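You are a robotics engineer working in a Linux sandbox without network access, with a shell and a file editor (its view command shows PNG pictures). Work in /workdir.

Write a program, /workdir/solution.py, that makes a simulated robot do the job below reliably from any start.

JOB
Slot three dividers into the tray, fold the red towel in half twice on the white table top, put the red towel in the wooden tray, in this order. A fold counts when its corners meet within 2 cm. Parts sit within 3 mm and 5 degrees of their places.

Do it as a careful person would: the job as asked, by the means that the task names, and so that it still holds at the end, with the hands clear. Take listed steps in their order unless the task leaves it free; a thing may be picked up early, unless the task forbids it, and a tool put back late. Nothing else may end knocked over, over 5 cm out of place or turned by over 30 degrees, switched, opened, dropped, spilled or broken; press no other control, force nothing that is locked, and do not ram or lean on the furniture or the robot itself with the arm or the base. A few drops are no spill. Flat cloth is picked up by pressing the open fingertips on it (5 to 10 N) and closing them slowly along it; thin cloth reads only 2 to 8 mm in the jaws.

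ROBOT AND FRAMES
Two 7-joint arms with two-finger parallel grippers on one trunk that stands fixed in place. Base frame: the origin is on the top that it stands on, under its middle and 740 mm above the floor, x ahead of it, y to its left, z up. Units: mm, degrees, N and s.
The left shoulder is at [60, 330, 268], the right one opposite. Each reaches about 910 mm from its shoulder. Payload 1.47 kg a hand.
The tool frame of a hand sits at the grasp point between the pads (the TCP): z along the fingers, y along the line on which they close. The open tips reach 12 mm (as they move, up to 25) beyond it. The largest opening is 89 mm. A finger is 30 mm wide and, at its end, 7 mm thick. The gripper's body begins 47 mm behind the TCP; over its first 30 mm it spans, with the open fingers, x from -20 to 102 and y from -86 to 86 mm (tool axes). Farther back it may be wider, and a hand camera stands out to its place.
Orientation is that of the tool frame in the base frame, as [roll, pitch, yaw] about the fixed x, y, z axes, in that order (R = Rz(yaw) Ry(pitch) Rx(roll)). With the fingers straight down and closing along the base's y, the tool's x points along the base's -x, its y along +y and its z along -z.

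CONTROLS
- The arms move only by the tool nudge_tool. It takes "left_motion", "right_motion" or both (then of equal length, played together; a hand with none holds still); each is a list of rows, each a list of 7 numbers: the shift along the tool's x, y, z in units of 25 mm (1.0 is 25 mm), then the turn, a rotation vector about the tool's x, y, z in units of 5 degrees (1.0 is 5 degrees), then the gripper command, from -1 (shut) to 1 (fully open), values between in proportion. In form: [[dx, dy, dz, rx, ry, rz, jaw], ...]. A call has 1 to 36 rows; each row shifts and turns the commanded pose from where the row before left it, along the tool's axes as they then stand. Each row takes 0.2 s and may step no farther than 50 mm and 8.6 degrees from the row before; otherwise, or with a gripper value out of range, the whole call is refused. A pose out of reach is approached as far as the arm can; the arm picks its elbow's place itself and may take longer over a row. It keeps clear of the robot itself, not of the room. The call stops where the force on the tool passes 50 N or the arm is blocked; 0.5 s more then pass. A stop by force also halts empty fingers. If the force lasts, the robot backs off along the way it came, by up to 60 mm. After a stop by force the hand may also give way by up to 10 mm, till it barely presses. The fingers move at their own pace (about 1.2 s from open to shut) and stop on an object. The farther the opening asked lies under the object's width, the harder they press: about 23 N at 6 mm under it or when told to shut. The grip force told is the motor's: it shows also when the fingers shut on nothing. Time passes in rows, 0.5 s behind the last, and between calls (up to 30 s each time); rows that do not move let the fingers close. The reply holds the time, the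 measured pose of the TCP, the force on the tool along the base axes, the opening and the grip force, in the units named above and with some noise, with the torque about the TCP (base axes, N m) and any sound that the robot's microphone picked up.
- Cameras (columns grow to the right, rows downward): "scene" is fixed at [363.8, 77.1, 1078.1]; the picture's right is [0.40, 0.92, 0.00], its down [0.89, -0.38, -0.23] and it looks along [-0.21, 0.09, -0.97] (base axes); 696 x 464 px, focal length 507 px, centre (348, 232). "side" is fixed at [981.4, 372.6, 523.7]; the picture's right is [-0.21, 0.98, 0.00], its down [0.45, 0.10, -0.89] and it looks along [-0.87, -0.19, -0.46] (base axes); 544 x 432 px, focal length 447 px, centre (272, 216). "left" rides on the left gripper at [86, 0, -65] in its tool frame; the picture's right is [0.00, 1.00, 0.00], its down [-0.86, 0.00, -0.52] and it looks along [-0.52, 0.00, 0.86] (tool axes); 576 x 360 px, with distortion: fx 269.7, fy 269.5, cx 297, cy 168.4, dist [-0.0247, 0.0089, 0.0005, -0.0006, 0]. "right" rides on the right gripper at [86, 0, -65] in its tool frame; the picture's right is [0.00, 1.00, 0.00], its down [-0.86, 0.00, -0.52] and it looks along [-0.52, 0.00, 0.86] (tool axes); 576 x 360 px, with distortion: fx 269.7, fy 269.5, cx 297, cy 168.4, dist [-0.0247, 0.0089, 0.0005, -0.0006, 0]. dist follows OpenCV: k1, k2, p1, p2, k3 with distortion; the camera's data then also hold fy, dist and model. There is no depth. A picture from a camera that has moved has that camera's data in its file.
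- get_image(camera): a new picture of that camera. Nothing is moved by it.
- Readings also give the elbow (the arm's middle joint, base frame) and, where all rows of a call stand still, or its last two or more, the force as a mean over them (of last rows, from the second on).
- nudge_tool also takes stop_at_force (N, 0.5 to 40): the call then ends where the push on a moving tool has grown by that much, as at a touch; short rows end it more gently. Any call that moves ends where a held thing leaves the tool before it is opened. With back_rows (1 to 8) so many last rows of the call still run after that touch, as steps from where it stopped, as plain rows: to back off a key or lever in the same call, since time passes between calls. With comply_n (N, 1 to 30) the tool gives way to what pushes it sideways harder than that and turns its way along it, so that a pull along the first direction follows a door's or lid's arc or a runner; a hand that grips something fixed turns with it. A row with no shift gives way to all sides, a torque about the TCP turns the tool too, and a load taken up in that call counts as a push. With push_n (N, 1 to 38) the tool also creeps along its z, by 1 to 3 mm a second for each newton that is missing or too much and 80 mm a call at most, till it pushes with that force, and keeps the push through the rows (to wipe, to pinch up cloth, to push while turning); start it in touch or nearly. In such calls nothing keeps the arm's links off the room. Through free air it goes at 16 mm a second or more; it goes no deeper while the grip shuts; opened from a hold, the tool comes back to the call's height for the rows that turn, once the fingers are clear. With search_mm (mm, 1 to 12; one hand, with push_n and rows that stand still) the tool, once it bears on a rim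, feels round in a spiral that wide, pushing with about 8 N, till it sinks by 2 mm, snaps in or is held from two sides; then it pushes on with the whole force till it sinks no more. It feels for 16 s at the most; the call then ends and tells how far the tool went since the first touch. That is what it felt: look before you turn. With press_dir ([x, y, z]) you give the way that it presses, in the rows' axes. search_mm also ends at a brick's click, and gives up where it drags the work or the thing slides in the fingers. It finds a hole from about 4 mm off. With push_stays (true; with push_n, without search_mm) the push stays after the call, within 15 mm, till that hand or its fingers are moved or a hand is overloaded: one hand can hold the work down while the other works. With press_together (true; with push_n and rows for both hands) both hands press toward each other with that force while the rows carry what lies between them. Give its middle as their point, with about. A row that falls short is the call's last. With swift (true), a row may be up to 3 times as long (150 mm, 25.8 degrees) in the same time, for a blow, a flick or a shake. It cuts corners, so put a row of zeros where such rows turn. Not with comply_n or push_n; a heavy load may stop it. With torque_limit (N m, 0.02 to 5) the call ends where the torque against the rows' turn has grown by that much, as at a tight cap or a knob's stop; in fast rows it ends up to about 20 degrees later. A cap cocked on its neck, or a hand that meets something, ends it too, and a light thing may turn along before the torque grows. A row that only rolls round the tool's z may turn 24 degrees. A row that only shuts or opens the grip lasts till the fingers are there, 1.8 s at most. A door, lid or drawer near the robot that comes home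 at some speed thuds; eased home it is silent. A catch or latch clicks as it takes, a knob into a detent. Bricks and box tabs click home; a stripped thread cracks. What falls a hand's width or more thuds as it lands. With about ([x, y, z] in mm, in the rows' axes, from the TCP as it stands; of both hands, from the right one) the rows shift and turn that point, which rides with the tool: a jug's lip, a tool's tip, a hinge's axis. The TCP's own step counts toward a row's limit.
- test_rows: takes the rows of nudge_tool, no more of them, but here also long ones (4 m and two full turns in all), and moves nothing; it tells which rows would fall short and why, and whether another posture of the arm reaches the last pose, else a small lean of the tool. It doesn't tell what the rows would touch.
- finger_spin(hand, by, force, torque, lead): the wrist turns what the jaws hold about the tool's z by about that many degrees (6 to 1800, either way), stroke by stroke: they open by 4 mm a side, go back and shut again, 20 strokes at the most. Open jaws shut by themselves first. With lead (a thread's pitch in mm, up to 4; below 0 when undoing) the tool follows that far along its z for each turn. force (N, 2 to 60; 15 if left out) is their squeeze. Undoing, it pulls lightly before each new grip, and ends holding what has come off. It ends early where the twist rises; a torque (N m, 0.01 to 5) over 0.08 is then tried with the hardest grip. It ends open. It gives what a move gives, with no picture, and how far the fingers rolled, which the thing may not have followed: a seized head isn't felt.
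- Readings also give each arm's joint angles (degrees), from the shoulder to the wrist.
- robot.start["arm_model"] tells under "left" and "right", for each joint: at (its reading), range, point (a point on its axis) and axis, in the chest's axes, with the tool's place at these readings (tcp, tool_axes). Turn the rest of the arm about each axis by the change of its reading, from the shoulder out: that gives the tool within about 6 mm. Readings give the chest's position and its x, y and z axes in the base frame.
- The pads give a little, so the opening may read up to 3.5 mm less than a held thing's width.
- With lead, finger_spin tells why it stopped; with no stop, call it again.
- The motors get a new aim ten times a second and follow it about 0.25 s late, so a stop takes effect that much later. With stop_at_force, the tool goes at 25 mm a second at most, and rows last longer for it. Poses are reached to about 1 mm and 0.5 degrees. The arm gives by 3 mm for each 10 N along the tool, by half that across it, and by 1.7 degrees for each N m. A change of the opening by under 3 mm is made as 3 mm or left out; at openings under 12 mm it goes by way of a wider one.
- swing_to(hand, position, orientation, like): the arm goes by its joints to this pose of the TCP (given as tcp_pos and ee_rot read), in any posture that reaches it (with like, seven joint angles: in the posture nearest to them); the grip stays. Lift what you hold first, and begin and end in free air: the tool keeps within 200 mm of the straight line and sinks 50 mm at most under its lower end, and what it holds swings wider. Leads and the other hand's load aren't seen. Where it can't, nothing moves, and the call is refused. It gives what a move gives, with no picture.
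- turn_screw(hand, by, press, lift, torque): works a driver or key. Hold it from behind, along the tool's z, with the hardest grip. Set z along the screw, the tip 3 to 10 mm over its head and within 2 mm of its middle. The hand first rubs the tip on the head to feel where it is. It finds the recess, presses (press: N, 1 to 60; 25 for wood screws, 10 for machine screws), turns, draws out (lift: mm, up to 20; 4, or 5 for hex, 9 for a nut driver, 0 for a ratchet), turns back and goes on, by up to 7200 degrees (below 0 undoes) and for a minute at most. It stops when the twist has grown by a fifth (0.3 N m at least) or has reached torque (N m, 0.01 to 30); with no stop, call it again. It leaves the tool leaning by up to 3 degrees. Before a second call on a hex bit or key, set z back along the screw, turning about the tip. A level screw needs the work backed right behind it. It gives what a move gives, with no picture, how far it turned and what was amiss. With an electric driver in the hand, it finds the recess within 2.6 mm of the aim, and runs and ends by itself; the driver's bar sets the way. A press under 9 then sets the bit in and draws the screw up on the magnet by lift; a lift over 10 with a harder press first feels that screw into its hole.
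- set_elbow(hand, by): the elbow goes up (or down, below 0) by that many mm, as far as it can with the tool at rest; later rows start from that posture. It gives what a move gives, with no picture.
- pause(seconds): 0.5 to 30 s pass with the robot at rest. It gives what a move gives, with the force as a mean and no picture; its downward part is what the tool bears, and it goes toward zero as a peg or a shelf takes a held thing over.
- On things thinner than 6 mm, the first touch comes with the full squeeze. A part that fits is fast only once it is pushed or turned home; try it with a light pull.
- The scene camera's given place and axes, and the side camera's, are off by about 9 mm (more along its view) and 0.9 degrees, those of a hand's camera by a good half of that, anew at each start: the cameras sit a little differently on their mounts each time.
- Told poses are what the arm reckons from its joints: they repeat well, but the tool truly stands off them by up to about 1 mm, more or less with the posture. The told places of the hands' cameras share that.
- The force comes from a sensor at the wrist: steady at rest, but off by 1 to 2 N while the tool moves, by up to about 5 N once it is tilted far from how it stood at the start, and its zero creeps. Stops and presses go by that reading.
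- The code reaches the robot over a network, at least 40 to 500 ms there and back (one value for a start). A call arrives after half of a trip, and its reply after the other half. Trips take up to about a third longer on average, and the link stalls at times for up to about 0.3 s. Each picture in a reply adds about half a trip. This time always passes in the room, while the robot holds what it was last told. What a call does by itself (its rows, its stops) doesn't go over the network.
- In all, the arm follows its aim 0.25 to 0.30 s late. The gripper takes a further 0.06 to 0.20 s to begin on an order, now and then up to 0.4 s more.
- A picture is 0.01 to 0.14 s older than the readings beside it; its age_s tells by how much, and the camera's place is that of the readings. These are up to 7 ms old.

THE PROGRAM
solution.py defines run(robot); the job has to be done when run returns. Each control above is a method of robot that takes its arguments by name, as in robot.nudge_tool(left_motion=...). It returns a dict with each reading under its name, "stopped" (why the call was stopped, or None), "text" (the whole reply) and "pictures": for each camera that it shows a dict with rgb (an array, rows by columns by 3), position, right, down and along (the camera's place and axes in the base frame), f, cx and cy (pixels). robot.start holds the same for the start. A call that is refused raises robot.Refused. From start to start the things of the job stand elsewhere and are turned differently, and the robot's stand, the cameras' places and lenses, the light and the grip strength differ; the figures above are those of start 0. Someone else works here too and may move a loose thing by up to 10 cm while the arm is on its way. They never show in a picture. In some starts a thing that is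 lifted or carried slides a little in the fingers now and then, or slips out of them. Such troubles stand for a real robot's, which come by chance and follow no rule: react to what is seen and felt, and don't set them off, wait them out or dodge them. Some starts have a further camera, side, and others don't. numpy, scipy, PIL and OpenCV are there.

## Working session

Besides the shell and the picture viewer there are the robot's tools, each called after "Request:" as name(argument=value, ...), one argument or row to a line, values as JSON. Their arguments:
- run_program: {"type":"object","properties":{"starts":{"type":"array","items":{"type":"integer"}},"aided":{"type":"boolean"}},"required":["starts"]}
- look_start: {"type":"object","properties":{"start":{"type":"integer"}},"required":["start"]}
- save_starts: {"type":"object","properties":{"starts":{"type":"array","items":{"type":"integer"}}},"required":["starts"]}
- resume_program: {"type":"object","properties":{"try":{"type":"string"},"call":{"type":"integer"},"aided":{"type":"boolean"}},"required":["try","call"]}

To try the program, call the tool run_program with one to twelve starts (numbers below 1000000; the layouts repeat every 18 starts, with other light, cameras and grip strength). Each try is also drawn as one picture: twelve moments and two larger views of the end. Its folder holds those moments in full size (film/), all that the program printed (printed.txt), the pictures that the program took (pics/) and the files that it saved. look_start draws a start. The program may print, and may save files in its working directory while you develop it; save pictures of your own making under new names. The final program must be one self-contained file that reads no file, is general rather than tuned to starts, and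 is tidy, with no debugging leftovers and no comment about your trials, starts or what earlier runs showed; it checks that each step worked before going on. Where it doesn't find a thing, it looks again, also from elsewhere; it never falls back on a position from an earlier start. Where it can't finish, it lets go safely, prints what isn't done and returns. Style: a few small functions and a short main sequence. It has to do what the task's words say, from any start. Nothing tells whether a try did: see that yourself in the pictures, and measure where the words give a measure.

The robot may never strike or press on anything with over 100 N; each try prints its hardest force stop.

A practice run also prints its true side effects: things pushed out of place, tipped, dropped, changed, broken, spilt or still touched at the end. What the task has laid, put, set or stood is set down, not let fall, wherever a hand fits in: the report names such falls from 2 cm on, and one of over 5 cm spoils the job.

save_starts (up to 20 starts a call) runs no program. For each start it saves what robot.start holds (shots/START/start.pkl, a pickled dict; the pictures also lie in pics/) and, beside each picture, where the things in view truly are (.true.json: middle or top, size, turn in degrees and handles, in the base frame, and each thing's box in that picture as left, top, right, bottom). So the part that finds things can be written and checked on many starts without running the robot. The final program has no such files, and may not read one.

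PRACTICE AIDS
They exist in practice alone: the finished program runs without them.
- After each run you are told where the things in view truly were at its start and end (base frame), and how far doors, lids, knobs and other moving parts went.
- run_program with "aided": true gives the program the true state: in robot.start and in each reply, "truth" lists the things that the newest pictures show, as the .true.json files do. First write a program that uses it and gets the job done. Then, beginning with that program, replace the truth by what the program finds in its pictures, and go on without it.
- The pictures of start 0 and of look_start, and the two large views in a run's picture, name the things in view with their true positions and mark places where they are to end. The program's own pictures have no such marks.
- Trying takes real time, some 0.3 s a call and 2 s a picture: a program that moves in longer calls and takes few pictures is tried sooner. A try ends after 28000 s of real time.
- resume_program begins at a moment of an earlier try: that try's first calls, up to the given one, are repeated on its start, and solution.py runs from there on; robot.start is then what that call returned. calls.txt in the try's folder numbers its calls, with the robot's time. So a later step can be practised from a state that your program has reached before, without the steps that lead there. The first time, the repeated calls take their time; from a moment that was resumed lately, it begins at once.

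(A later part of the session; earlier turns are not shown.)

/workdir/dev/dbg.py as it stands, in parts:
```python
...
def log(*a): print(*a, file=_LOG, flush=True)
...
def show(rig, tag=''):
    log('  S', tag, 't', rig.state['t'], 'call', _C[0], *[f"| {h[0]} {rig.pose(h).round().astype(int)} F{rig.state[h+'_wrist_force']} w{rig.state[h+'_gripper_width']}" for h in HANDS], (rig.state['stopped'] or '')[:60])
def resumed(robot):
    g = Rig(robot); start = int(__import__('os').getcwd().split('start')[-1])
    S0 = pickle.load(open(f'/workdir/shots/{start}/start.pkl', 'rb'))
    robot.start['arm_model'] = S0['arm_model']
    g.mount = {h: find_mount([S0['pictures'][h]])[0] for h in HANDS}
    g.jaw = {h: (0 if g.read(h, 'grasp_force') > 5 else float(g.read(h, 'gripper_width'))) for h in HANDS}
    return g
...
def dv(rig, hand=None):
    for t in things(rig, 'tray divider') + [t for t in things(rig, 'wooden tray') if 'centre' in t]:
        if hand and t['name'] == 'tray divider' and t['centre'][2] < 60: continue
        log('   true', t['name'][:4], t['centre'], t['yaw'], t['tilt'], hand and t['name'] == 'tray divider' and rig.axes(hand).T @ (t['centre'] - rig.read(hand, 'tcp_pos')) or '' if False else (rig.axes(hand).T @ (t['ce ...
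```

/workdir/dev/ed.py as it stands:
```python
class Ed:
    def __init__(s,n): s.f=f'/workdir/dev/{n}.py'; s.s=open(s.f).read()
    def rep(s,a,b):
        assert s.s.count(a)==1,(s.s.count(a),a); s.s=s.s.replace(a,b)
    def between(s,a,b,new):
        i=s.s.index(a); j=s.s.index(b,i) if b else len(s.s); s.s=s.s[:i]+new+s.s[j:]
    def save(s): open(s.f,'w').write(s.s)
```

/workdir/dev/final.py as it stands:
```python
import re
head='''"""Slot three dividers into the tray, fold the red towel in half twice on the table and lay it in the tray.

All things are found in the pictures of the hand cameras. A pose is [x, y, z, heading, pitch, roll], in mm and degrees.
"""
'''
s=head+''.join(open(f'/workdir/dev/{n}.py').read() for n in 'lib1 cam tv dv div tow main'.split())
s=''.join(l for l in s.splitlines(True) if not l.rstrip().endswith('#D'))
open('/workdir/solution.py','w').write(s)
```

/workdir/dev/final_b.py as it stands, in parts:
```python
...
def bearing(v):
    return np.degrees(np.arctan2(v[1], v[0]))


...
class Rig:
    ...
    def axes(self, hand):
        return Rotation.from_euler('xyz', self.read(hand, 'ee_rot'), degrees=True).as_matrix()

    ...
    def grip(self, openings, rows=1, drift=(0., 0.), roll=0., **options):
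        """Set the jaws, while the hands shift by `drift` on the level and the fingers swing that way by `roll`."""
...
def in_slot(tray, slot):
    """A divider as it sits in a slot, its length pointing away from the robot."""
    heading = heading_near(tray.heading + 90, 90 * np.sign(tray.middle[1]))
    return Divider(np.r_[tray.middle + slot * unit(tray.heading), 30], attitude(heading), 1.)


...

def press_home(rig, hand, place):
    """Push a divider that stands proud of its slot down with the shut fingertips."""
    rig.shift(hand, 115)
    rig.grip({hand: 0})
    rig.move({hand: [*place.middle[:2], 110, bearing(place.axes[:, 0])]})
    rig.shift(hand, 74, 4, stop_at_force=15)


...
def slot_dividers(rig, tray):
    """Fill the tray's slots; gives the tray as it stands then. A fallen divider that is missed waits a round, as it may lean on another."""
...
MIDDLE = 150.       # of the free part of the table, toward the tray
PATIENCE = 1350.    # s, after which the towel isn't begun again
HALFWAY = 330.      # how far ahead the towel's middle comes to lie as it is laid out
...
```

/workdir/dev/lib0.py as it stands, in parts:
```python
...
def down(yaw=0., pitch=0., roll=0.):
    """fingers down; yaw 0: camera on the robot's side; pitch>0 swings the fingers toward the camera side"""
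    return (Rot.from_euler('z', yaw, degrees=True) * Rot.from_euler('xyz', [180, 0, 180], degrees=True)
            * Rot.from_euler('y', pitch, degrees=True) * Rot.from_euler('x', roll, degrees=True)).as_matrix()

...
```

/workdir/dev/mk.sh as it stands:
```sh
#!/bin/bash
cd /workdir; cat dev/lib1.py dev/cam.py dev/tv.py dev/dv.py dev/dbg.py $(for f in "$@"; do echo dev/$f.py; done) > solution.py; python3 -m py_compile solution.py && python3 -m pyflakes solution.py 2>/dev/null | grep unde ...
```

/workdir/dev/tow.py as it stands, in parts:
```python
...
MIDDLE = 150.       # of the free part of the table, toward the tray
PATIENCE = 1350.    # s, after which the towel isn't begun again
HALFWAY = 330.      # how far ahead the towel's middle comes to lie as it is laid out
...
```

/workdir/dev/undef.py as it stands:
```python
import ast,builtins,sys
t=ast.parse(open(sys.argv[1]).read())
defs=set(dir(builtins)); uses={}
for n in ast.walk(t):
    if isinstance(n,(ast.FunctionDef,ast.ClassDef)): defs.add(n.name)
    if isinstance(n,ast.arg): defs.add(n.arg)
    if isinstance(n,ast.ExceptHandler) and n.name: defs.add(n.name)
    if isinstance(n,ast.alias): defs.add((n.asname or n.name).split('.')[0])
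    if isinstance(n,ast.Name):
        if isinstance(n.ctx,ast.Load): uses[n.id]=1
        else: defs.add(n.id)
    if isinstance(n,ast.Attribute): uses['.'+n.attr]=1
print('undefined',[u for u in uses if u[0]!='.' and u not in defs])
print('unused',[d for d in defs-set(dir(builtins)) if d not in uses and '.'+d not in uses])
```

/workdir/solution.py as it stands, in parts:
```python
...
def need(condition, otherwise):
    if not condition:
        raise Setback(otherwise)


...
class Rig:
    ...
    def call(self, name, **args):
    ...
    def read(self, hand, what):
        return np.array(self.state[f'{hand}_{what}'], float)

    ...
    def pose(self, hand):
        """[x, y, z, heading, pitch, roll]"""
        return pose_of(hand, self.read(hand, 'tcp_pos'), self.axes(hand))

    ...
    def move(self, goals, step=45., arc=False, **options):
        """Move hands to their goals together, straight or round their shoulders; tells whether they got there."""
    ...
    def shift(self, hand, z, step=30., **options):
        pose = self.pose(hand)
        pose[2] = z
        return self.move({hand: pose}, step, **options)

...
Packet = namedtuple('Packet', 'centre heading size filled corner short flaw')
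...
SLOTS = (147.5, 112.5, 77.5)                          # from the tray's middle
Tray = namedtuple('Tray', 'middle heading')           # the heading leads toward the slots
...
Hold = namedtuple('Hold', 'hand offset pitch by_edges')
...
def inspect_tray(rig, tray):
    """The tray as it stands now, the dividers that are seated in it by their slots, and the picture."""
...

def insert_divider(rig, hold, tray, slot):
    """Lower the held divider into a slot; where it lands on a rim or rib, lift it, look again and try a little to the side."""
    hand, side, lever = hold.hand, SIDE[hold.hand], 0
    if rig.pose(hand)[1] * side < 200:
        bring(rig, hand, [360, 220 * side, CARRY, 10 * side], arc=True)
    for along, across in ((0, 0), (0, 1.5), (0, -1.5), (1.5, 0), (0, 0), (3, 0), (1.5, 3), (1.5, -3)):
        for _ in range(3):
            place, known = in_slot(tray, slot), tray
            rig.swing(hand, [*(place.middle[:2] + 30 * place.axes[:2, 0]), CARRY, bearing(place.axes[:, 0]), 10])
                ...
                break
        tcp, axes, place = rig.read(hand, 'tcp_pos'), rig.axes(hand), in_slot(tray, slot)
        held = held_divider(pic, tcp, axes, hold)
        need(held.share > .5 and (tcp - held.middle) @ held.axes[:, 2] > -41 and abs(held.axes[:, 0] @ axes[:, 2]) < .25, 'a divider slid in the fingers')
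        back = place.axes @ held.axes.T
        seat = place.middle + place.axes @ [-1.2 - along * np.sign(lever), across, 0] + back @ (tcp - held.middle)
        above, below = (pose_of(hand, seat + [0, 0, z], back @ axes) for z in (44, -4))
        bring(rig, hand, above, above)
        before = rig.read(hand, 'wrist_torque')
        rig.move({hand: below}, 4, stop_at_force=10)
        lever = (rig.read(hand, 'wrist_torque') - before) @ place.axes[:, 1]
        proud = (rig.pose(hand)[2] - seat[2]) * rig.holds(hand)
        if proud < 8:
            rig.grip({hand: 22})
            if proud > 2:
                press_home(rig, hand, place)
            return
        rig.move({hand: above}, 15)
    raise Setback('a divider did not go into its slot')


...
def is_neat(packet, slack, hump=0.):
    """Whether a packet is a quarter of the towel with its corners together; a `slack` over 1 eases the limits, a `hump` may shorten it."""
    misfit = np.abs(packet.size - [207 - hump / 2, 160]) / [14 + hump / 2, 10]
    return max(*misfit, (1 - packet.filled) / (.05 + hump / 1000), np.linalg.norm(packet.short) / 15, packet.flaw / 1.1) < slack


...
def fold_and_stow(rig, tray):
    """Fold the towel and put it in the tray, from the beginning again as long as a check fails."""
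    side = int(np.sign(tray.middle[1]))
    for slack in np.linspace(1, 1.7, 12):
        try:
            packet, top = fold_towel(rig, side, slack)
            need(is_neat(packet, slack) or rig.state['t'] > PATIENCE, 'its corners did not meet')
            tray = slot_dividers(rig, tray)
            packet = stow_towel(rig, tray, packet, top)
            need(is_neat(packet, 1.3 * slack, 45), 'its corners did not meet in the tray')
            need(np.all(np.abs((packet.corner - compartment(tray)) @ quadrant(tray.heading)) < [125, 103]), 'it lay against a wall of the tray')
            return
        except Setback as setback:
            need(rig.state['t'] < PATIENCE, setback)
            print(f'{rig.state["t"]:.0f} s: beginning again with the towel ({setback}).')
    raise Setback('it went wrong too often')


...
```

View /workdir/view/a.png

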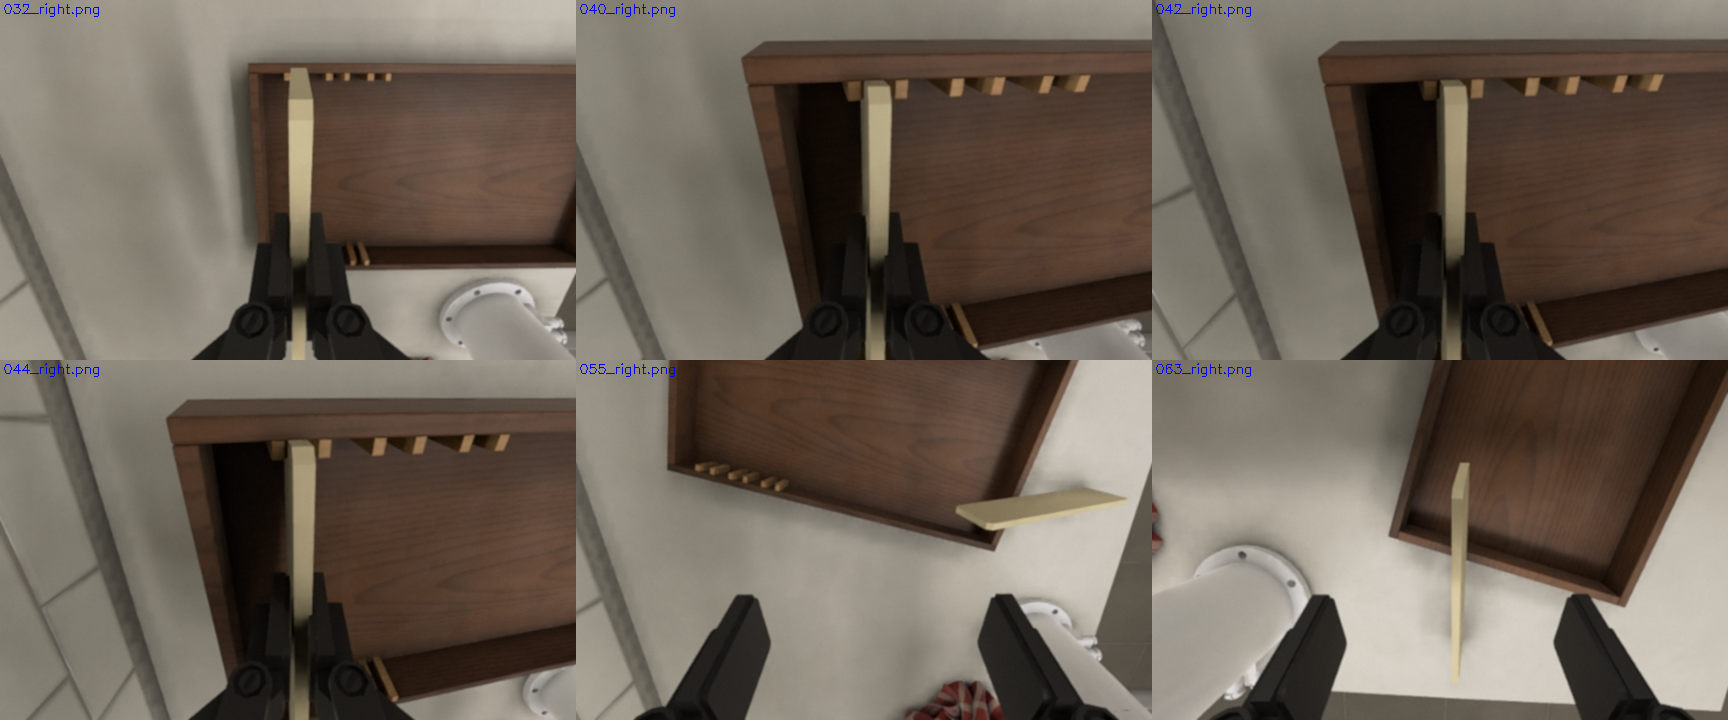

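```bash
cd /workdir; cat > /tmp/e3.py <<'EOF'
exec(open('/workdir/dev/ed.py').read())
e=Ed('div')
e.rep('''def insert_divider(''','''def borne(rig, hand):
    """The weight that hangs on a hand."""
    rig.call('pause', seconds=.5)
    log('borne', rig.read(hand, 'wrist_force'), rig.pose(hand)) #D
    return -rig.read(hand, 'wrist_force')[2]


def sticks(rig, hand, above, below, weight):
    """Lift a divider that has stopped short; if the tray comes up with it, it sticks in its slot, and both are pushed back down."""
    rig.move({hand: above}, 10)
    stuck = borne(rig, hand) > weight + 1
    if stuck:
        rig.move({hand: below}, 4, stop_at_force=20)
        show(rig, 'stuck %.1f' % (rig.pose(hand)[2] - below[2] - 4)) #D
    return stuck


def insert_divider(''')
e.rep("""        before = rig.read(hand, 'wrist_torque')
""","""        weight, before = borne(rig, hand), rig.read(hand, 'wrist_torque')
""")
e.rep("""        if proud < 8:
""","""        if proud < 8 or sticks(rig, hand, above, below, weight):
""")
e.rep("""            return
        rig.move({hand: above}, 15)
""","""            return
""")
e.save()
e=Ed('main')
e.rep("np.linspace(1, 1.7, 12)","1 + .7 * np.linspace(0, 1, 12) ** 2")
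e.rep("need(is_neat(packet, 1.3 * slack, 45), 'its","need(is_neat(packet, 1.3 * slack, 45) and packet.flaw < 1.12 * slack, 'its")
e.save()
EOF
python /tmp/e3.py; cat > dev/x31.py <<'EOF'


@guarded
def run(robot):
    rig = resumed(robot); side = -1
    log('RESUMED')
    try:
        tray = Tray(np.array([180., -548.]), 0.)
        insert_divider(rig, Hold('right', 30, 0, False), tray, SLOTS[0])
        rig.shift('right', 150, 20)
        tray, seated, pic = inspect_tray(rig, tray)
        log('seated', list(seated), tray); dv(rig)
    except Setback as e:
        log('SETBACK', e)
EOF
dev/mk.sh div tow x31; python dev/undef.py solution.py
```

```text
undefined []
unused ['stow_towel', 'time', 'fold_towel', 'calibrate', '__init__', 'variant', 'slot_dividers', 'START']
```

Request:
save_starts(
  starts=[51],
)

```text
shots/51: start.pkl, pics/000_scene.true.json, pics/000_right.true.json, pics/000_left.true.json, pics/000_side.true.json
```

Request:
resume_program(
  try="139_start51",
  call=24,
  aided=true,
)

```text
start 51: the program ran to its end; ended at 56 s after 11 calls; force stops 0; side effects: none; picture: runs/141_start51/film.png
truly, at the start (base frame, mm): tray divider middle [133.0, 173.0, 30.0], turned 22.0 degrees; tray divider middle [148.0, 136.0, 30.0], turned 22.0 degrees; tray divider middle [163.0, 99.0, 30.0], turned 22.0 degrees; red towel middle [183.0, -121.0, 21.0], its own corners [[96.0, -210.0, 1.0], [177.0, -236.0, 2.0], [313.0, -33.0, 1.0], [109.0, 19.0, 1.0]], 31% lying open; white table top top [300.0, -200.0, 0.0], turned -90.0 degrees; wooden tray top [126.0, -550.0, 6.0], turned -90.0 degrees; wooden tray middle [178.0, -550.0, 20.0], turned -90.0 degrees
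truly, at the end (base frame, mm): tray divider middle [133.0, 174.0, 30.0], turned 22.0 degrees; tray divider middle [148.0, 136.0, 30.0], turned 22.0 degrees; tray divider middle [326.0, -549.0, 30.0], turned -90.0 degrees; red towel middle [183.0, -121.0, 21.0], its own corners [[96.0, -210.0, 1.0], [177.0, -236.0, 2.0], [313.0, -33.0, 1.0], [109.0, 19.0, 1.0]], 31% lying open; white table top top [300.0, -200.0, 0.0], turned -90.0 degrees; wooden tray top [126.0, -550.0, 6.0], turned -90.0 degrees; wooden tray middle [178.0, -550.0, 20.0], turned -90.0 degrees
```

```bash
cd /workdir; d=$(ls -dt runs/*_start51 | head -1); echo $d; cat $d/log.txt $d/printed.txt | cut -c1-260 | tail -50; sed 's/^PATIENCE = 1350\. /PATIENCE = 6000. /' dev/final_b.py > solution.py
```

```text
runs/141_start51
RESUMED
  P 1 insertdivider call 2
tray 0.6712917673089154 [ 178. -554.] 0
rim [177.92, -551.03, 0.18] 0.7031802120141343
held [-30.3   0.1  23.9] [-0.1  0.3 -0.1] 0.7841726618705036 place [ 325.4 -550.6   30. ]
   true tray [328.0, -552.0, 171.0] -90.0 10 [-30.9  -1.   24.1]
   true wood [178.0, -550.0, 20.0] -90.0 0 [-58.8 148.7 172.8]
above [ 1.  -0.2  0.5 -0.1  0.1 -0.2]
borne [-0.6  0.2 -0.6] [ 326.5 -579.9   98.2  -90.    -0.2   -0.1]
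  S down 0.2 lever 0.04 t 49.1 call 6 | l [492 487 440  20   0   0] F[-0.1, 0.2, 0.3] w88.9 | r [ 326 -580   54  -90    0    0] F[0.1, 0.2, 0.7] w6.1 stopped in row 13 (right hand): the force on the tool change
  P 2 inspecttray call 11
tray 0.8871261645093353 [ 178. -548.] 0
rim [178.04, -549.7, 0.13] 0.8240223463687151
seated 1.0 -96.0 97.0
seated 0.0 0.0 0.0
seated 0.0 0.0 0.0
seated [147.5] Tray(middle=array([ 178. , -549.7]), heading=0.13443673621461016)
   true tray [133.0, 174.0, 30.0] 22.0 0 
   true tray [148.0, 136.0, 30.0] 22.0 0 
   true tray [326.0, -549.0, 30.0] -90.0 0 
   true wood [178.0, -550.0, 20.0] -90.0 0 
```

```bash
cd /workdir; cat > dev/x31.py <<'EOF'


@guarded
def run(robot):
    rig = resumed(robot); side = -1; hand = 'right'
    log('RESUMED', rig.pose(hand), rig.read(hand, 'wrist_force'), rig.read(hand, 'gripper_width'))
    try:
        tray = Tray(np.array([178., -550.5]), 0.)
        above, below = rig.pose(hand), rig.pose(hand)
        above[2], below[2] = 97.7, 49.7
        if sticks(rig, hand, above, below, .6):
            rig.grip({hand: 22})
            press_home(rig, hand, in_slot(tray, SLOTS[0]))
            rig.shift('right', 150, 20)
            tray, seated, pic = inspect_tray(rig, tray)
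            log('seated', list(seated), tray); dv(rig)
    except Setback as e:
        log('SETBACK', e)
EOF
dev/mk.sh div tow x31
```

```text
(no output)
```

Request:
resume_program(
  try="139_start51",
  call=29,
  aided=true,
)

```text
start 51: the program ran to its end; ended at 65 s after 12 calls; force stops 0; side effects: none; picture: runs/142_start51/film.png
truly, at the start (base frame, mm): tray divider middle [133.0, 173.0, 30.0], turned 22.0 degrees; tray divider middle [148.0, 136.0, 30.0], turned 22.0 degrees; tray divider middle [163.0, 99.0, 30.0], turned 22.0 degrees; red towel middle [183.0, -121.0, 21.0], its own corners [[96.0, -210.0, 1.0], [177.0, -236.0, 2.0], [313.0, -33.0, 1.0], [109.0, 19.0, 1.0]], 31% lying open; white table top top [300.0, -200.0, 0.0], turned -90.0 degrees; wooden tray top [126.0, -550.0, 6.0], turned -90.0 degrees; wooden tray middle [178.0, -550.0, 20.0], turned -90.0 degrees
truly, at the end (base frame, mm): tray divider middle [133.0, 174.0, 30.0], turned 22.0 degrees; tray divider middle [148.0, 136.0, 30.0], turned 22.0 degrees; tray divider middle [329.0, -550.0, 46.0], turned -90.0 degrees; red towel middle [183.0, -121.0, 21.0], its own corners [[96.0, -210.0, 1.0], [177.0, -236.0, 2.0], [313.0, -33.0, 1.0], [109.0, 19.0, 1.0]], 31% lying open; white table top top [300.0, -200.0, 0.0], turned -90.0 degrees; wooden tray top [128.0, -548.0, 6.0], turned -90.0 degrees; wooden tray middle [180.0, -549.0, 20.0], turned -90.0 degrees
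```

```bash
cd /workdir; d=$(ls -dt runs/*_start51 | head -1); echo $d; cat $d/log.txt $d/printed.txt | cut -c1-260 | tail -50; sed 's/^PATIENCE = 1350\. /PATIENCE = 6000. /' dev/final_b.py > solution.py
```

```text
runs/142_start51
RESUMED [ 326.3 -580.5   63.5  -90.    -0.3    0.5] [-0.1  0.4  0.3] 6.1
borne [ 0.5 -0.1 -4. ] [ 326.2 -579.9   97.9  -89.9   -0.2    0.4]
  S stuck 11.7 t 53.4 call 3 | l [492 487 440  20   0   0] F[-0.1, 0.1, 0.4] w88.9 | r [ 327 -580   65  -90   -1    0] F[0.1, -0.2, -0.6] w6.1 stopped in row 13 (right hand): the force on the tool change
  S pressed home t 59.9 call 8 | l [492 487 440  20   0   0] F[-0.1, 0.2, 0.4] w88.9 | r [ 327 -550   96  -90    0    0] F[-0.5, 0.9, 2.1] w0.0 stopped in row 7 (right hand): the force on the tool changed
   true tray [133.0, 174.0, 30.0] 22.0 0 
   true tray [148.0, 136.0, 30.0] 22.0 0 
   true tray [329.0, -550.0, 46.0] -90.0 10 
   true wood [180.0, -549.0, 20.0] -90.0 0 
  P 1 inspecttray call 12
tray 0.8861121774776627 [ 182.  -548.5] 0
rim [180.25, -548.75, -0.21] 0.5780821917808219
seated 1.0 -106.0 100.0
seated 0.0 0.0 0.0
seated 0.0 0.0 0.0
seated [] Tray(middle=array([ 180.3, -548.8]), heading=-0.21161245522077365)
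   true tray [133.0, 174.0, 30.0] 22.0 0 
   true tray [148.0, 136.0, 30.0] 22.0 0 
   true tray [329.0, -550.0, 46.0] -90.0 10 
   true wood [180.0, -549.0, 20.0] -90.0 0 
```

```bash
cd /workdir; cp $(ls runs/142_start51/pics/*right.png | tail -1) view/b.png; cat > /tmp/e4.py <<'EOF'
exec(open('/workdir/dev/ed.py').read())
e=Ed('div')
e.between('def press_home(','def borne(','''def press_home(rig, hand, place, wedged):
    """Push a divider that stands proud of its slot down with the shut fingertips; a wedged one gets a firm push on each end."""
    for along in (-72, 72) if wedged else (0,):
        rig.shift(hand, 125)
        rig.grip({hand: 0})
        rig.move({hand: [*(place.middle[:2] + along * place.axes[:2, 0]), 120, bearing(place.axes[:, 0])]})
        rig.shift(hand, 68 if wedged else 74, 4, stop_at_force=30 if wedged else 15)
        show(rig, 'pressed home'); dv(rig) #D


''')
e.rep("press_home(rig, hand, place)\n            return","press_home(rig, hand, place, proud >= 8)\n            return")
e.save()
EOF
python /tmp/e4.py; sed -i 's/in_slot(tray, SLOTS\[0\]))/in_slot(tray, SLOTS[0]), True)/' dev/x31.py; dev/mk.sh div tow x31
```

```text
(no output)
```

Request:
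resume_program(
  try="139_start51",
  call=29,
  aided=true,
)

```text
start 51: the program ran to its end; ended at 76 s after 16 calls; force stops 0; side effects: none; picture: runs/143_start51/film.png
truly, at the start (base frame, mm): tray divider middle [133.0, 173.0, 30.0], turned 22.0 degrees; tray divider middle [148.0, 136.0, 30.0], turned 22.0 degrees; tray divider middle [163.0, 99.0, 30.0], turned 22.0 degrees; red towel middle [183.0, -121.0, 21.0], its own corners [[96.0, -210.0, 1.0], [177.0, -236.0, 2.0], [313.0, -33.0, 1.0], [109.0, 19.0, 1.0]], 31% lying open; white table top top [300.0, -200.0, 0.0], turned -90.0 degrees; wooden tray top [126.0, -550.0, 6.0], turned -90.0 degrees; wooden tray middle [178.0, -550.0, 20.0], turned -90.0 degrees
truly, at the end (base frame, mm): tray divider middle [133.0, 174.0, 30.0], turned 22.0 degrees; tray divider middle [148.0, 136.0, 30.0], turned 22.0 degrees; tray divider middle [330.0, -551.0, 30.0], turned -90.0 degrees; red towel middle [183.0, -121.0, 21.0], its own corners [[96.0, -210.0, 1.0], [177.0, -236.0, 2.0], [313.0, -33.0, 1.0], [109.0, 19.0, 1.0]], 31% lying open; white table top top [300.0, -200.0, 0.0], turned -90.0 degrees; wooden tray top [130.0, -550.0, 6.0], turned -90.0 degrees; wooden tray middle [182.0, -550.0, 20.0], turned -90.0 degrees
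```

```bash
cd /workdir; d=$(ls -dt runs/*_start51 | head -1); echo $d; cat $d/log.txt $d/printed.txt | cut -c1-260 | tail -50; sed 's/^PATIENCE = 1350\. /PATIENCE = 6000. /' dev/final_b.py > solution.py; python -c "
import cv2,glob,numpy as np
a=cv2.imread('view/b.png'); b=cv2.imread(sorted(glob.glob('$d/pics/*right.png'))[-1])
cv2.imwrite('view/a.png',cv2.resize(np.hstack([a[:260,30:330],b[:260,30:330]]),None,fx=2.6,fy=2.6,interpolation=cv2.INTER_CUBIC))"
```

```text
runs/143_start51
RESUMED [ 326.3 -580.5   63.5  -90.    -0.3    0.5] [-0.1  0.4  0.3] 6.1
borne [ 0.9  0.4 -4. ] [ 326.4 -579.9   97.7  -89.9   -0.2    0.5]
  S stuck 7.1 t 53.5 call 3 | l [492 487 440  20   0   0] F[0.0, 0.1, 0.4] w88.9 | r [ 328 -581   61  -90    0    0] F[0.7, 0.1, -1.8] w6.1 stopped in row 13 (right hand): the force on the tool change
  S pressed home t 62.0 call 8 | l [492 488 440  20   0   0] F[-0.1, 0.1, 0.4] w88.9 | r [ 328 -479   78  -90    0    0] F[-6.1, 3.0, 21.1] w0.0 
   true tray [133.0, 174.0, 30.0] 22.0 0 
   true tray [148.0, 136.0, 30.0] 22.0 0 
   true tray [330.0, -551.0, 30.0] -90.0 1 
   true wood [182.0, -550.0, 20.0] -90.0 0 
  S pressed home t 69.6 call 12 | l [492 488 440  20   0   0] F[0.0, 0.2, 0.3] w88.9 | r [ 328 -623   78  -90    0    0] F[-5.1, 6.4, 21.8] w0.0 
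   true tray [133.0, 174.0, 30.0] 22.0 0 
   true tray [148.0, 136.0, 30.0] 22.0 0 
   true tray [331.0, -551.0, 30.0] -90.0 2 
   true wood [182.0, -550.0, 20.0] -90.0 0 
  P 1 inspecttray call 16
tray 0.8871747618647704 [ 188.  -550.5] 0
rim [182.73, -550.24, -0.29] 0.6
seated 1.0 -96.0 97.0
seated 0.0 0.0 0.0
seated 0.0 0.0 0.0
seated [147.5] Tray(middle=array([ 182.7, -550.2]), heading=-0.291192606320962)
   true tray [133.0, 174.0, 30.0] 22.0 0 
   true tray [148.0, 136.0, 30.0] 22.0 0 
   true tray [330.0, -551.0, 30.0] -90.0 0 
   true wood [182.0, -550.0, 20.0] -90.0 0 
```

View /workdir/view/a.png

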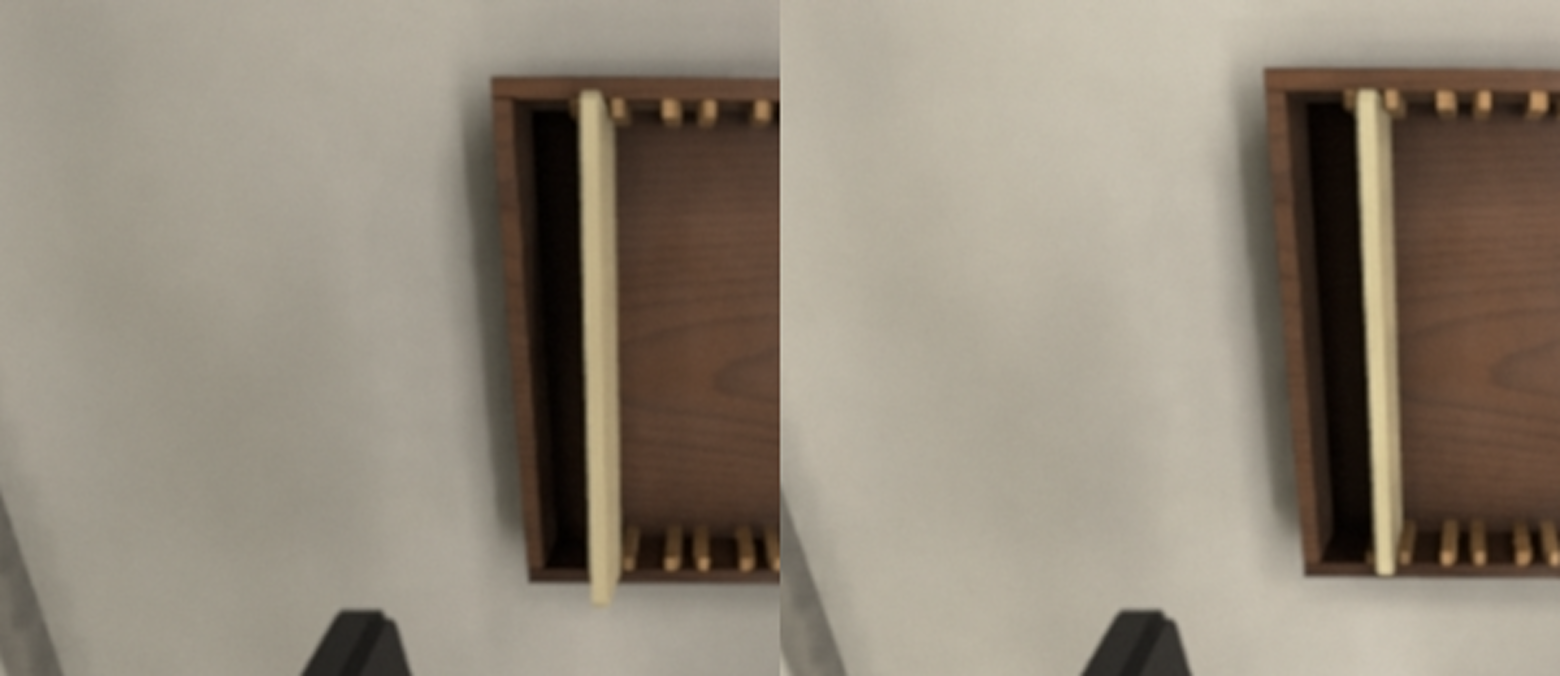

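```bash
cd /workdir; cat > dev/x31.py <<'EOF'


_in_slot, _sticks, OFF = in_slot, sticks, [5.]
def in_slot(tray, slot): return _in_slot(tray, slot - OFF[0])
def sticks(*a):
    OFF[0] = 0.; r = _sticks(*a); log('STICKS', r); return r
@guarded
def run(robot):
    rig = resumed(robot); side = -1
    log('RESUMED')
    try:
        tray = Tray(np.array([180., -548.]), 0.)
        insert_divider(rig, Hold('right', 30, 0, False), tray, SLOTS[0])
        OFF[0] = 0.
        _fetch = fetch_divider
        def limited(*a):
            if rig.state['t'] > 175: raise RuntimeError('time')
            return _fetch(*a)
        globals()['fetch_divider'] = limited
        tray = slot_dividers(rig, tray)
        log('DONE', rig.state['t']); dv(rig)
    except Setback as e:
        log('SETBACK', e)
EOF
dev/mk.sh div tow x31
```

```text
(no output)
```

Request:
resume_program(
  try="139_start51",
  call=24,
  aided=true,
)

```text
start 51: the program ran to its end; ended at 154 s after 72 calls; force stops 0; side effects: none; picture: runs/144_start51/film.png
truly, at the start (base frame, mm): tray divider middle [133.0, 173.0, 30.0], turned 22.0 degrees; tray divider middle [148.0, 136.0, 30.0], turned 22.0 degrees; tray divider middle [163.0, 99.0, 30.0], turned 22.0 degrees; red towel middle [183.0, -121.0, 21.0], its own corners [[96.0, -210.0, 1.0], [177.0, -236.0, 2.0], [313.0, -33.0, 1.0], [109.0, 19.0, 1.0]], 31% lying open; white table top top [300.0, -200.0, 0.0], turned -90.0 degrees; wooden tray top [126.0, -550.0, 6.0], turned -90.0 degrees; wooden tray middle [178.0, -550.0, 20.0], turned -90.0 degrees
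truly, at the end (base frame, mm): tray divider middle [253.0, -548.0, 30.0], turned -90.0 degrees; tray divider middle [288.0, -548.0, 30.0], turned -90.0 degrees; tray divider middle [323.0, -547.0, 30.0], turned -90.0 degrees; red towel middle [183.0, -121.0, 21.0], its own corners [[96.0, -210.0, 1.0], [177.0, -236.0, 2.0], [313.0, -33.0, 1.0], [109.0, 19.0, 1.0]], 31% lying open; white table top top [300.0, -200.0, 0.0], turned -90.0 degrees; wooden tray top [123.0, -548.0, 6.0], turned -90.0 degrees; wooden tray middle [176.0, -548.0, 20.0], turned -90.0 degrees
```

```bash
cd /workdir; d=$(ls -dt runs/*_start51 | head -1); echo $d; cat $d/log.txt $d/printed.txt | grep -E 'borne|STICKS|S down|S stuck|pressed|SETBACK|DONE|Trace|Error' | cut -c1-200; sed -i 's/^PATIENCE = 1350\. /PATIENCE = 6000. /' dev/tow.py; python dev/final.py; python -m py_compile solution.py; python dev/undef.py solution.py; cp solution.py dev/final_c.py; diff dev/final_b.py solution.py
```

```text
runs/144_start51
borne [-0.5  0.2 -0.2] [ 320.6 -579.8   97.7  -89.7   -0.6    0.2]
  S down 34.0 lever 0.07 t 47.2 call 6 | l [492 487 440  20   0   0] F[-0.1, 0.2, 0.3] w88.9 | r [ 321 -580   88  -90    0    0] F[0.0, -0.1, 0.8] w6.1 stopped in row 5 (right hand): the force on the 
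borne [-0.1 -0.4 -0.3] [ 319.9 -579.9   97.3  -89.8   -0.4   -0.3]
STICKS False
borne [-0.3  0.1 -0.2] [ 324.4 -580.    97.6  -89.8   -0.5    0.2]
  S down 0.1 lever -0.10 t 57.5 call 14 | l [492 487 440  20   0   0] F[-0.2, 0.2, 0.3] w88.9 | r [ 325 -579   54  -90    0    0] F[-0.3, -0.3, 1.3] w6.1 stopped in row 12 (right hand): the force on t
borne [0.  0.  0.1] [ 290.  -578.1   97.5  -89.8   -0.1   -0. ]
  S down 10.5 lever -0.08 t 95.9 call 36 | l [492 487 440  20   0   0] F[-0.1, 0.2, 0.2] w88.9 | r [ 290 -579   64  -90    0    1] F[0.6, -0.2, -0.3] w6.1 stopped in row 12 (right hand): the force on 
borne [-0.2 -0.6 -0.7] [ 289.7 -577.9   97.6  -90.    -0.    -0.1]
STICKS False
borne [-0.2 -0.3 -0.2] [ 288.8 -574.4   95.4  -89.3    8.5    0.4]
  S down 1.0 lever 0.07 t 107.2 call 44 | l [492 487 440  20   0   0] F[0.0, 0.3, 0.2] w88.9 | r [ 288 -576   52  -90    9    0] F[0.1, 0.2, 1.0] w6.1 stopped in row 13 (right hand): the force on the 
borne [ 0.1 -0.1 -0.3] [ 253.1 -578.3   97.2  -89.5    0.    -0.4]
  S down 0.0 lever 0.03 t 148.2 call 67 | l [492 487 440  20   0   0] F[0.0, 0.2, 0.2] w88.9 | r [ 253 -578   54  -90    0    0] F[-0.4, 0.3, 1.0] w6.1 stopped in row 12 (right hand): the force on the
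DONE 154.1
undefined []
unused ['run', '__init__', '_']
812,817c812,833
< def press_home(rig, hand, place):
<     """Push a divider that stands proud of its slot down with the shut fingertips."""
<     rig.shift(hand, 115)
<     rig.grip({hand: 0})
<     rig.move({hand: [*place.middle[:2], 110, bearing(place.axes[:, 0])]})
<     rig.shift(hand, 74, 4, stop_at_force=15)
---
> def press_home(rig, hand, place, wedged):
>     """Push a divider that stands proud of its slot down with the shut fingertips; a wedged one gets a firm push on each end."""
>     for along in (-72, 72) if wedged else (0,):
>         rig.shift(hand, 125)
>         rig.grip({hand: 0})
>         rig.move({hand: [*(place.middle[:2] + along * place.axes[:2, 0]), 120, bearing(place.axes[:, 0])]})
>         rig.shift(hand, 68 if wedged else 74, 4, stop_at_force=30 if wedged else 15)
> 
> 
> def borne(rig, hand):
>     """The weight that hangs on a hand."""
>     rig.call('pause', seconds=.5)
>     return -rig.read(hand, 'wrist_force')[2]
> 
> 
> def sticks(rig, hand, above, below, weight):
>     """Lift a divider that has stopped short; if the tray comes up with it, it sticks in its slot, and both are pushed back down."""
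>     rig.move({hand: above}, 10)
>     stuck = borne(rig, hand) > weight + 1
>     if stuck:
>         rig.move({hand: below}, 4, stop_at_force=20)
>     return stuck
842c858
<         before = rig.read(hand, 'wrist_torque')
---
>         weight, before = borne(rig, hand), rig.read(hand, 'wrist_torque')
846c862
<         if proud < 8:
---
>         if proud < 8 or sticks(rig, hand, above, below, weight):
849c865
<                 press_home(rig, hand, place)
---
>                 press_home(rig, hand, place, proud >= 8)
851d866
<         rig.move({hand: above}, 15)
897c912
< PATIENCE = 1350.    # s, after which the towel isn't begun again
---
> PATIENCE = 6000.    # s, after which the towel isn't begun again
1322c1337
<     for slack in np.linspace(1, 1.7, 12):
---
>     for slack in 1 + .7 * np.linspace(0, 1, 12) ** 2:
1328c1343
<             need(is_neat(packet, 1.3 * slack, 45), 'its corners did not meet in the tray')
---
>             need(is_neat(packet, 1.3 * slack, 45) and packet.flaw < 1.12 * slack, 'its corners did not meet in the tray')
```

```bash
cd /workdir; sed -i 's/borne(rig, hand) > weight + 1$/borne(rig, hand) > weight + 1.7/' dev/div.py; python dev/final.py; python -m py_compile solution.py; python dev/undef.py solution.py; cp solution.py dev/final_c.py; grep -n "weight + " solution.py; echo "--- leftovers:"; grep -nE "#D|log\(|show\(|truth|open\(|pickle|imwrite|_C\[|dv\(|start [0-9]" solution.py; echo "--- head"; head -22 solution.py; echo ...; tail -46 solution.py; wc -l solution.py
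python - <<'EOF'
import numpy as np, types, solution as S
tray=S.Tray(np.array([178.,-550.]),0.)
def packet(flaw): return S.Packet(np.array([126.,-550.]),0.,np.array([200.,160.]),.98,np.array([228.,-630.]),np.array([1.,11.]),flaw)
flaws=iter([1.25,.4]); rig=types.SimpleNamespace(state={'t':700.})
S.fold_towel=lambda r,s,k:(packet(.4),2); S.slot_dividers=lambda r,t:t; S.stow_towel=lambda r,t,p,n:packet(next(flaws))
print('mock main loop ->',S.fold_and_stow(rig,tray))
EOF
```

```text
undefined []
unused ['__init__', '_', 'run']
830:    stuck = borne(rig, hand) > weight + 1.7
--- leftovers:
255:        L = np.log(cv2.GaussianBlur(self.data['rgb'].astype(np.float32), (0, 0), .7) + 4)
368:    light, normal = np.log(np.max(images, axis=0) + 5), normals(*model(np.zeros(6)))
--- head
"""Slot three dividers into the tray, fold the red towel in half twice on the table and lay it in the tray.

All things are found in the pictures of the hand cameras. A pose is [x, y, z, heading, pitch, roll], in mm and degrees.
"""
from collections import namedtuple
from contextlib import suppress
from functools import cached_property
from itertools import chain, cycle, product

import numpy as np
import cv2
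from scipy.ndimage import gaussian_filter1d, map_coordinates, minimum_filter1d
from scipy.optimize import least_squares
from scipy.spatial.transform import Rotation

HANDS = ('left', 'right')
SHOULDER = {'left': np.array([60., 330.]), 'right': np.array([60., -330.])}
OTHER = {'left': 'right', 'right': 'left'}
SIDE = {'left': 1, 'right': -1}
OPEN = 89.


...
        press(rig, {hand: [*(place + (end + 14) * unit(ahead)), ahead + 90 * side]}, 13, 7)
        rig.grip({hand: 13}, 10, -min(205 - packet.size[0], end + 100) * unit(ahead), push_n=7)
        rig.shift(hand, 130, 14)
        packet = see_packet(rig, side, place, 12, name, 90 * side)
    return packet


# ---------------------------------------------------------------- the job
def fold_and_stow(rig, tray):
    """Fold the towel and put it in the tray, from the beginning again as long as a check fails."""
    side = int(np.sign(tray.middle[1]))
    for slack in 1 + .7 * np.linspace(0, 1, 12) ** 2:
        try:
            packet, top = fold_towel(rig, side, slack)
            need(is_neat(packet, slack) or rig.state['t'] > PATIENCE, 'its corners did not meet')
            tray = slot_dividers(rig, tray)
            packet = stow_towel(rig, tray, packet, top)
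            need(is_neat(packet, 1.3 * slack, 45) and packet.flaw < 1.12 * slack, 'its corners did not meet in the tray')
            need(np.all(np.abs((packet.corner - compartment(tray)) @ quadrant(tray.heading)) < [125, 103]), 'it lay against a wall of the tray')
            return
        except Setback as setback:
            need(rig.state['t'] < PATIENCE, setback)
            print(f'{rig.state["t"]:.0f} s: beginning again with the towel ({setback}).')
    raise Setback('it went wrong too often')


def finish(rig):
    """Lower what is still held to the table, let go and take the hands away."""
    with suppress(Setback):
        put_down(rig)
    for hand in HANDS:
        with suppress(Setback):
            rig.shift(hand, max(200, rig.pose(hand)[2]))
            rig.park(hand)


def run(robot):
    rig, to_do = Rig(robot), 'slotting the dividers, folding the towel and putting it in the tray'
    try:
        rig.calibrate()
        tray = slot_dividers(rig, find_tray(rig))
        to_do = 'folding the towel and putting it in the tray'
        fold_and_stow(rig, tray)
    except Setback as setback:
        print(f'Not done: {to_do} ({setback}).')
    finish(rig)
1371 solution.py
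700 s: beginning again with the towel (its corners did not meet in the tray).
mock main loop -> None
```

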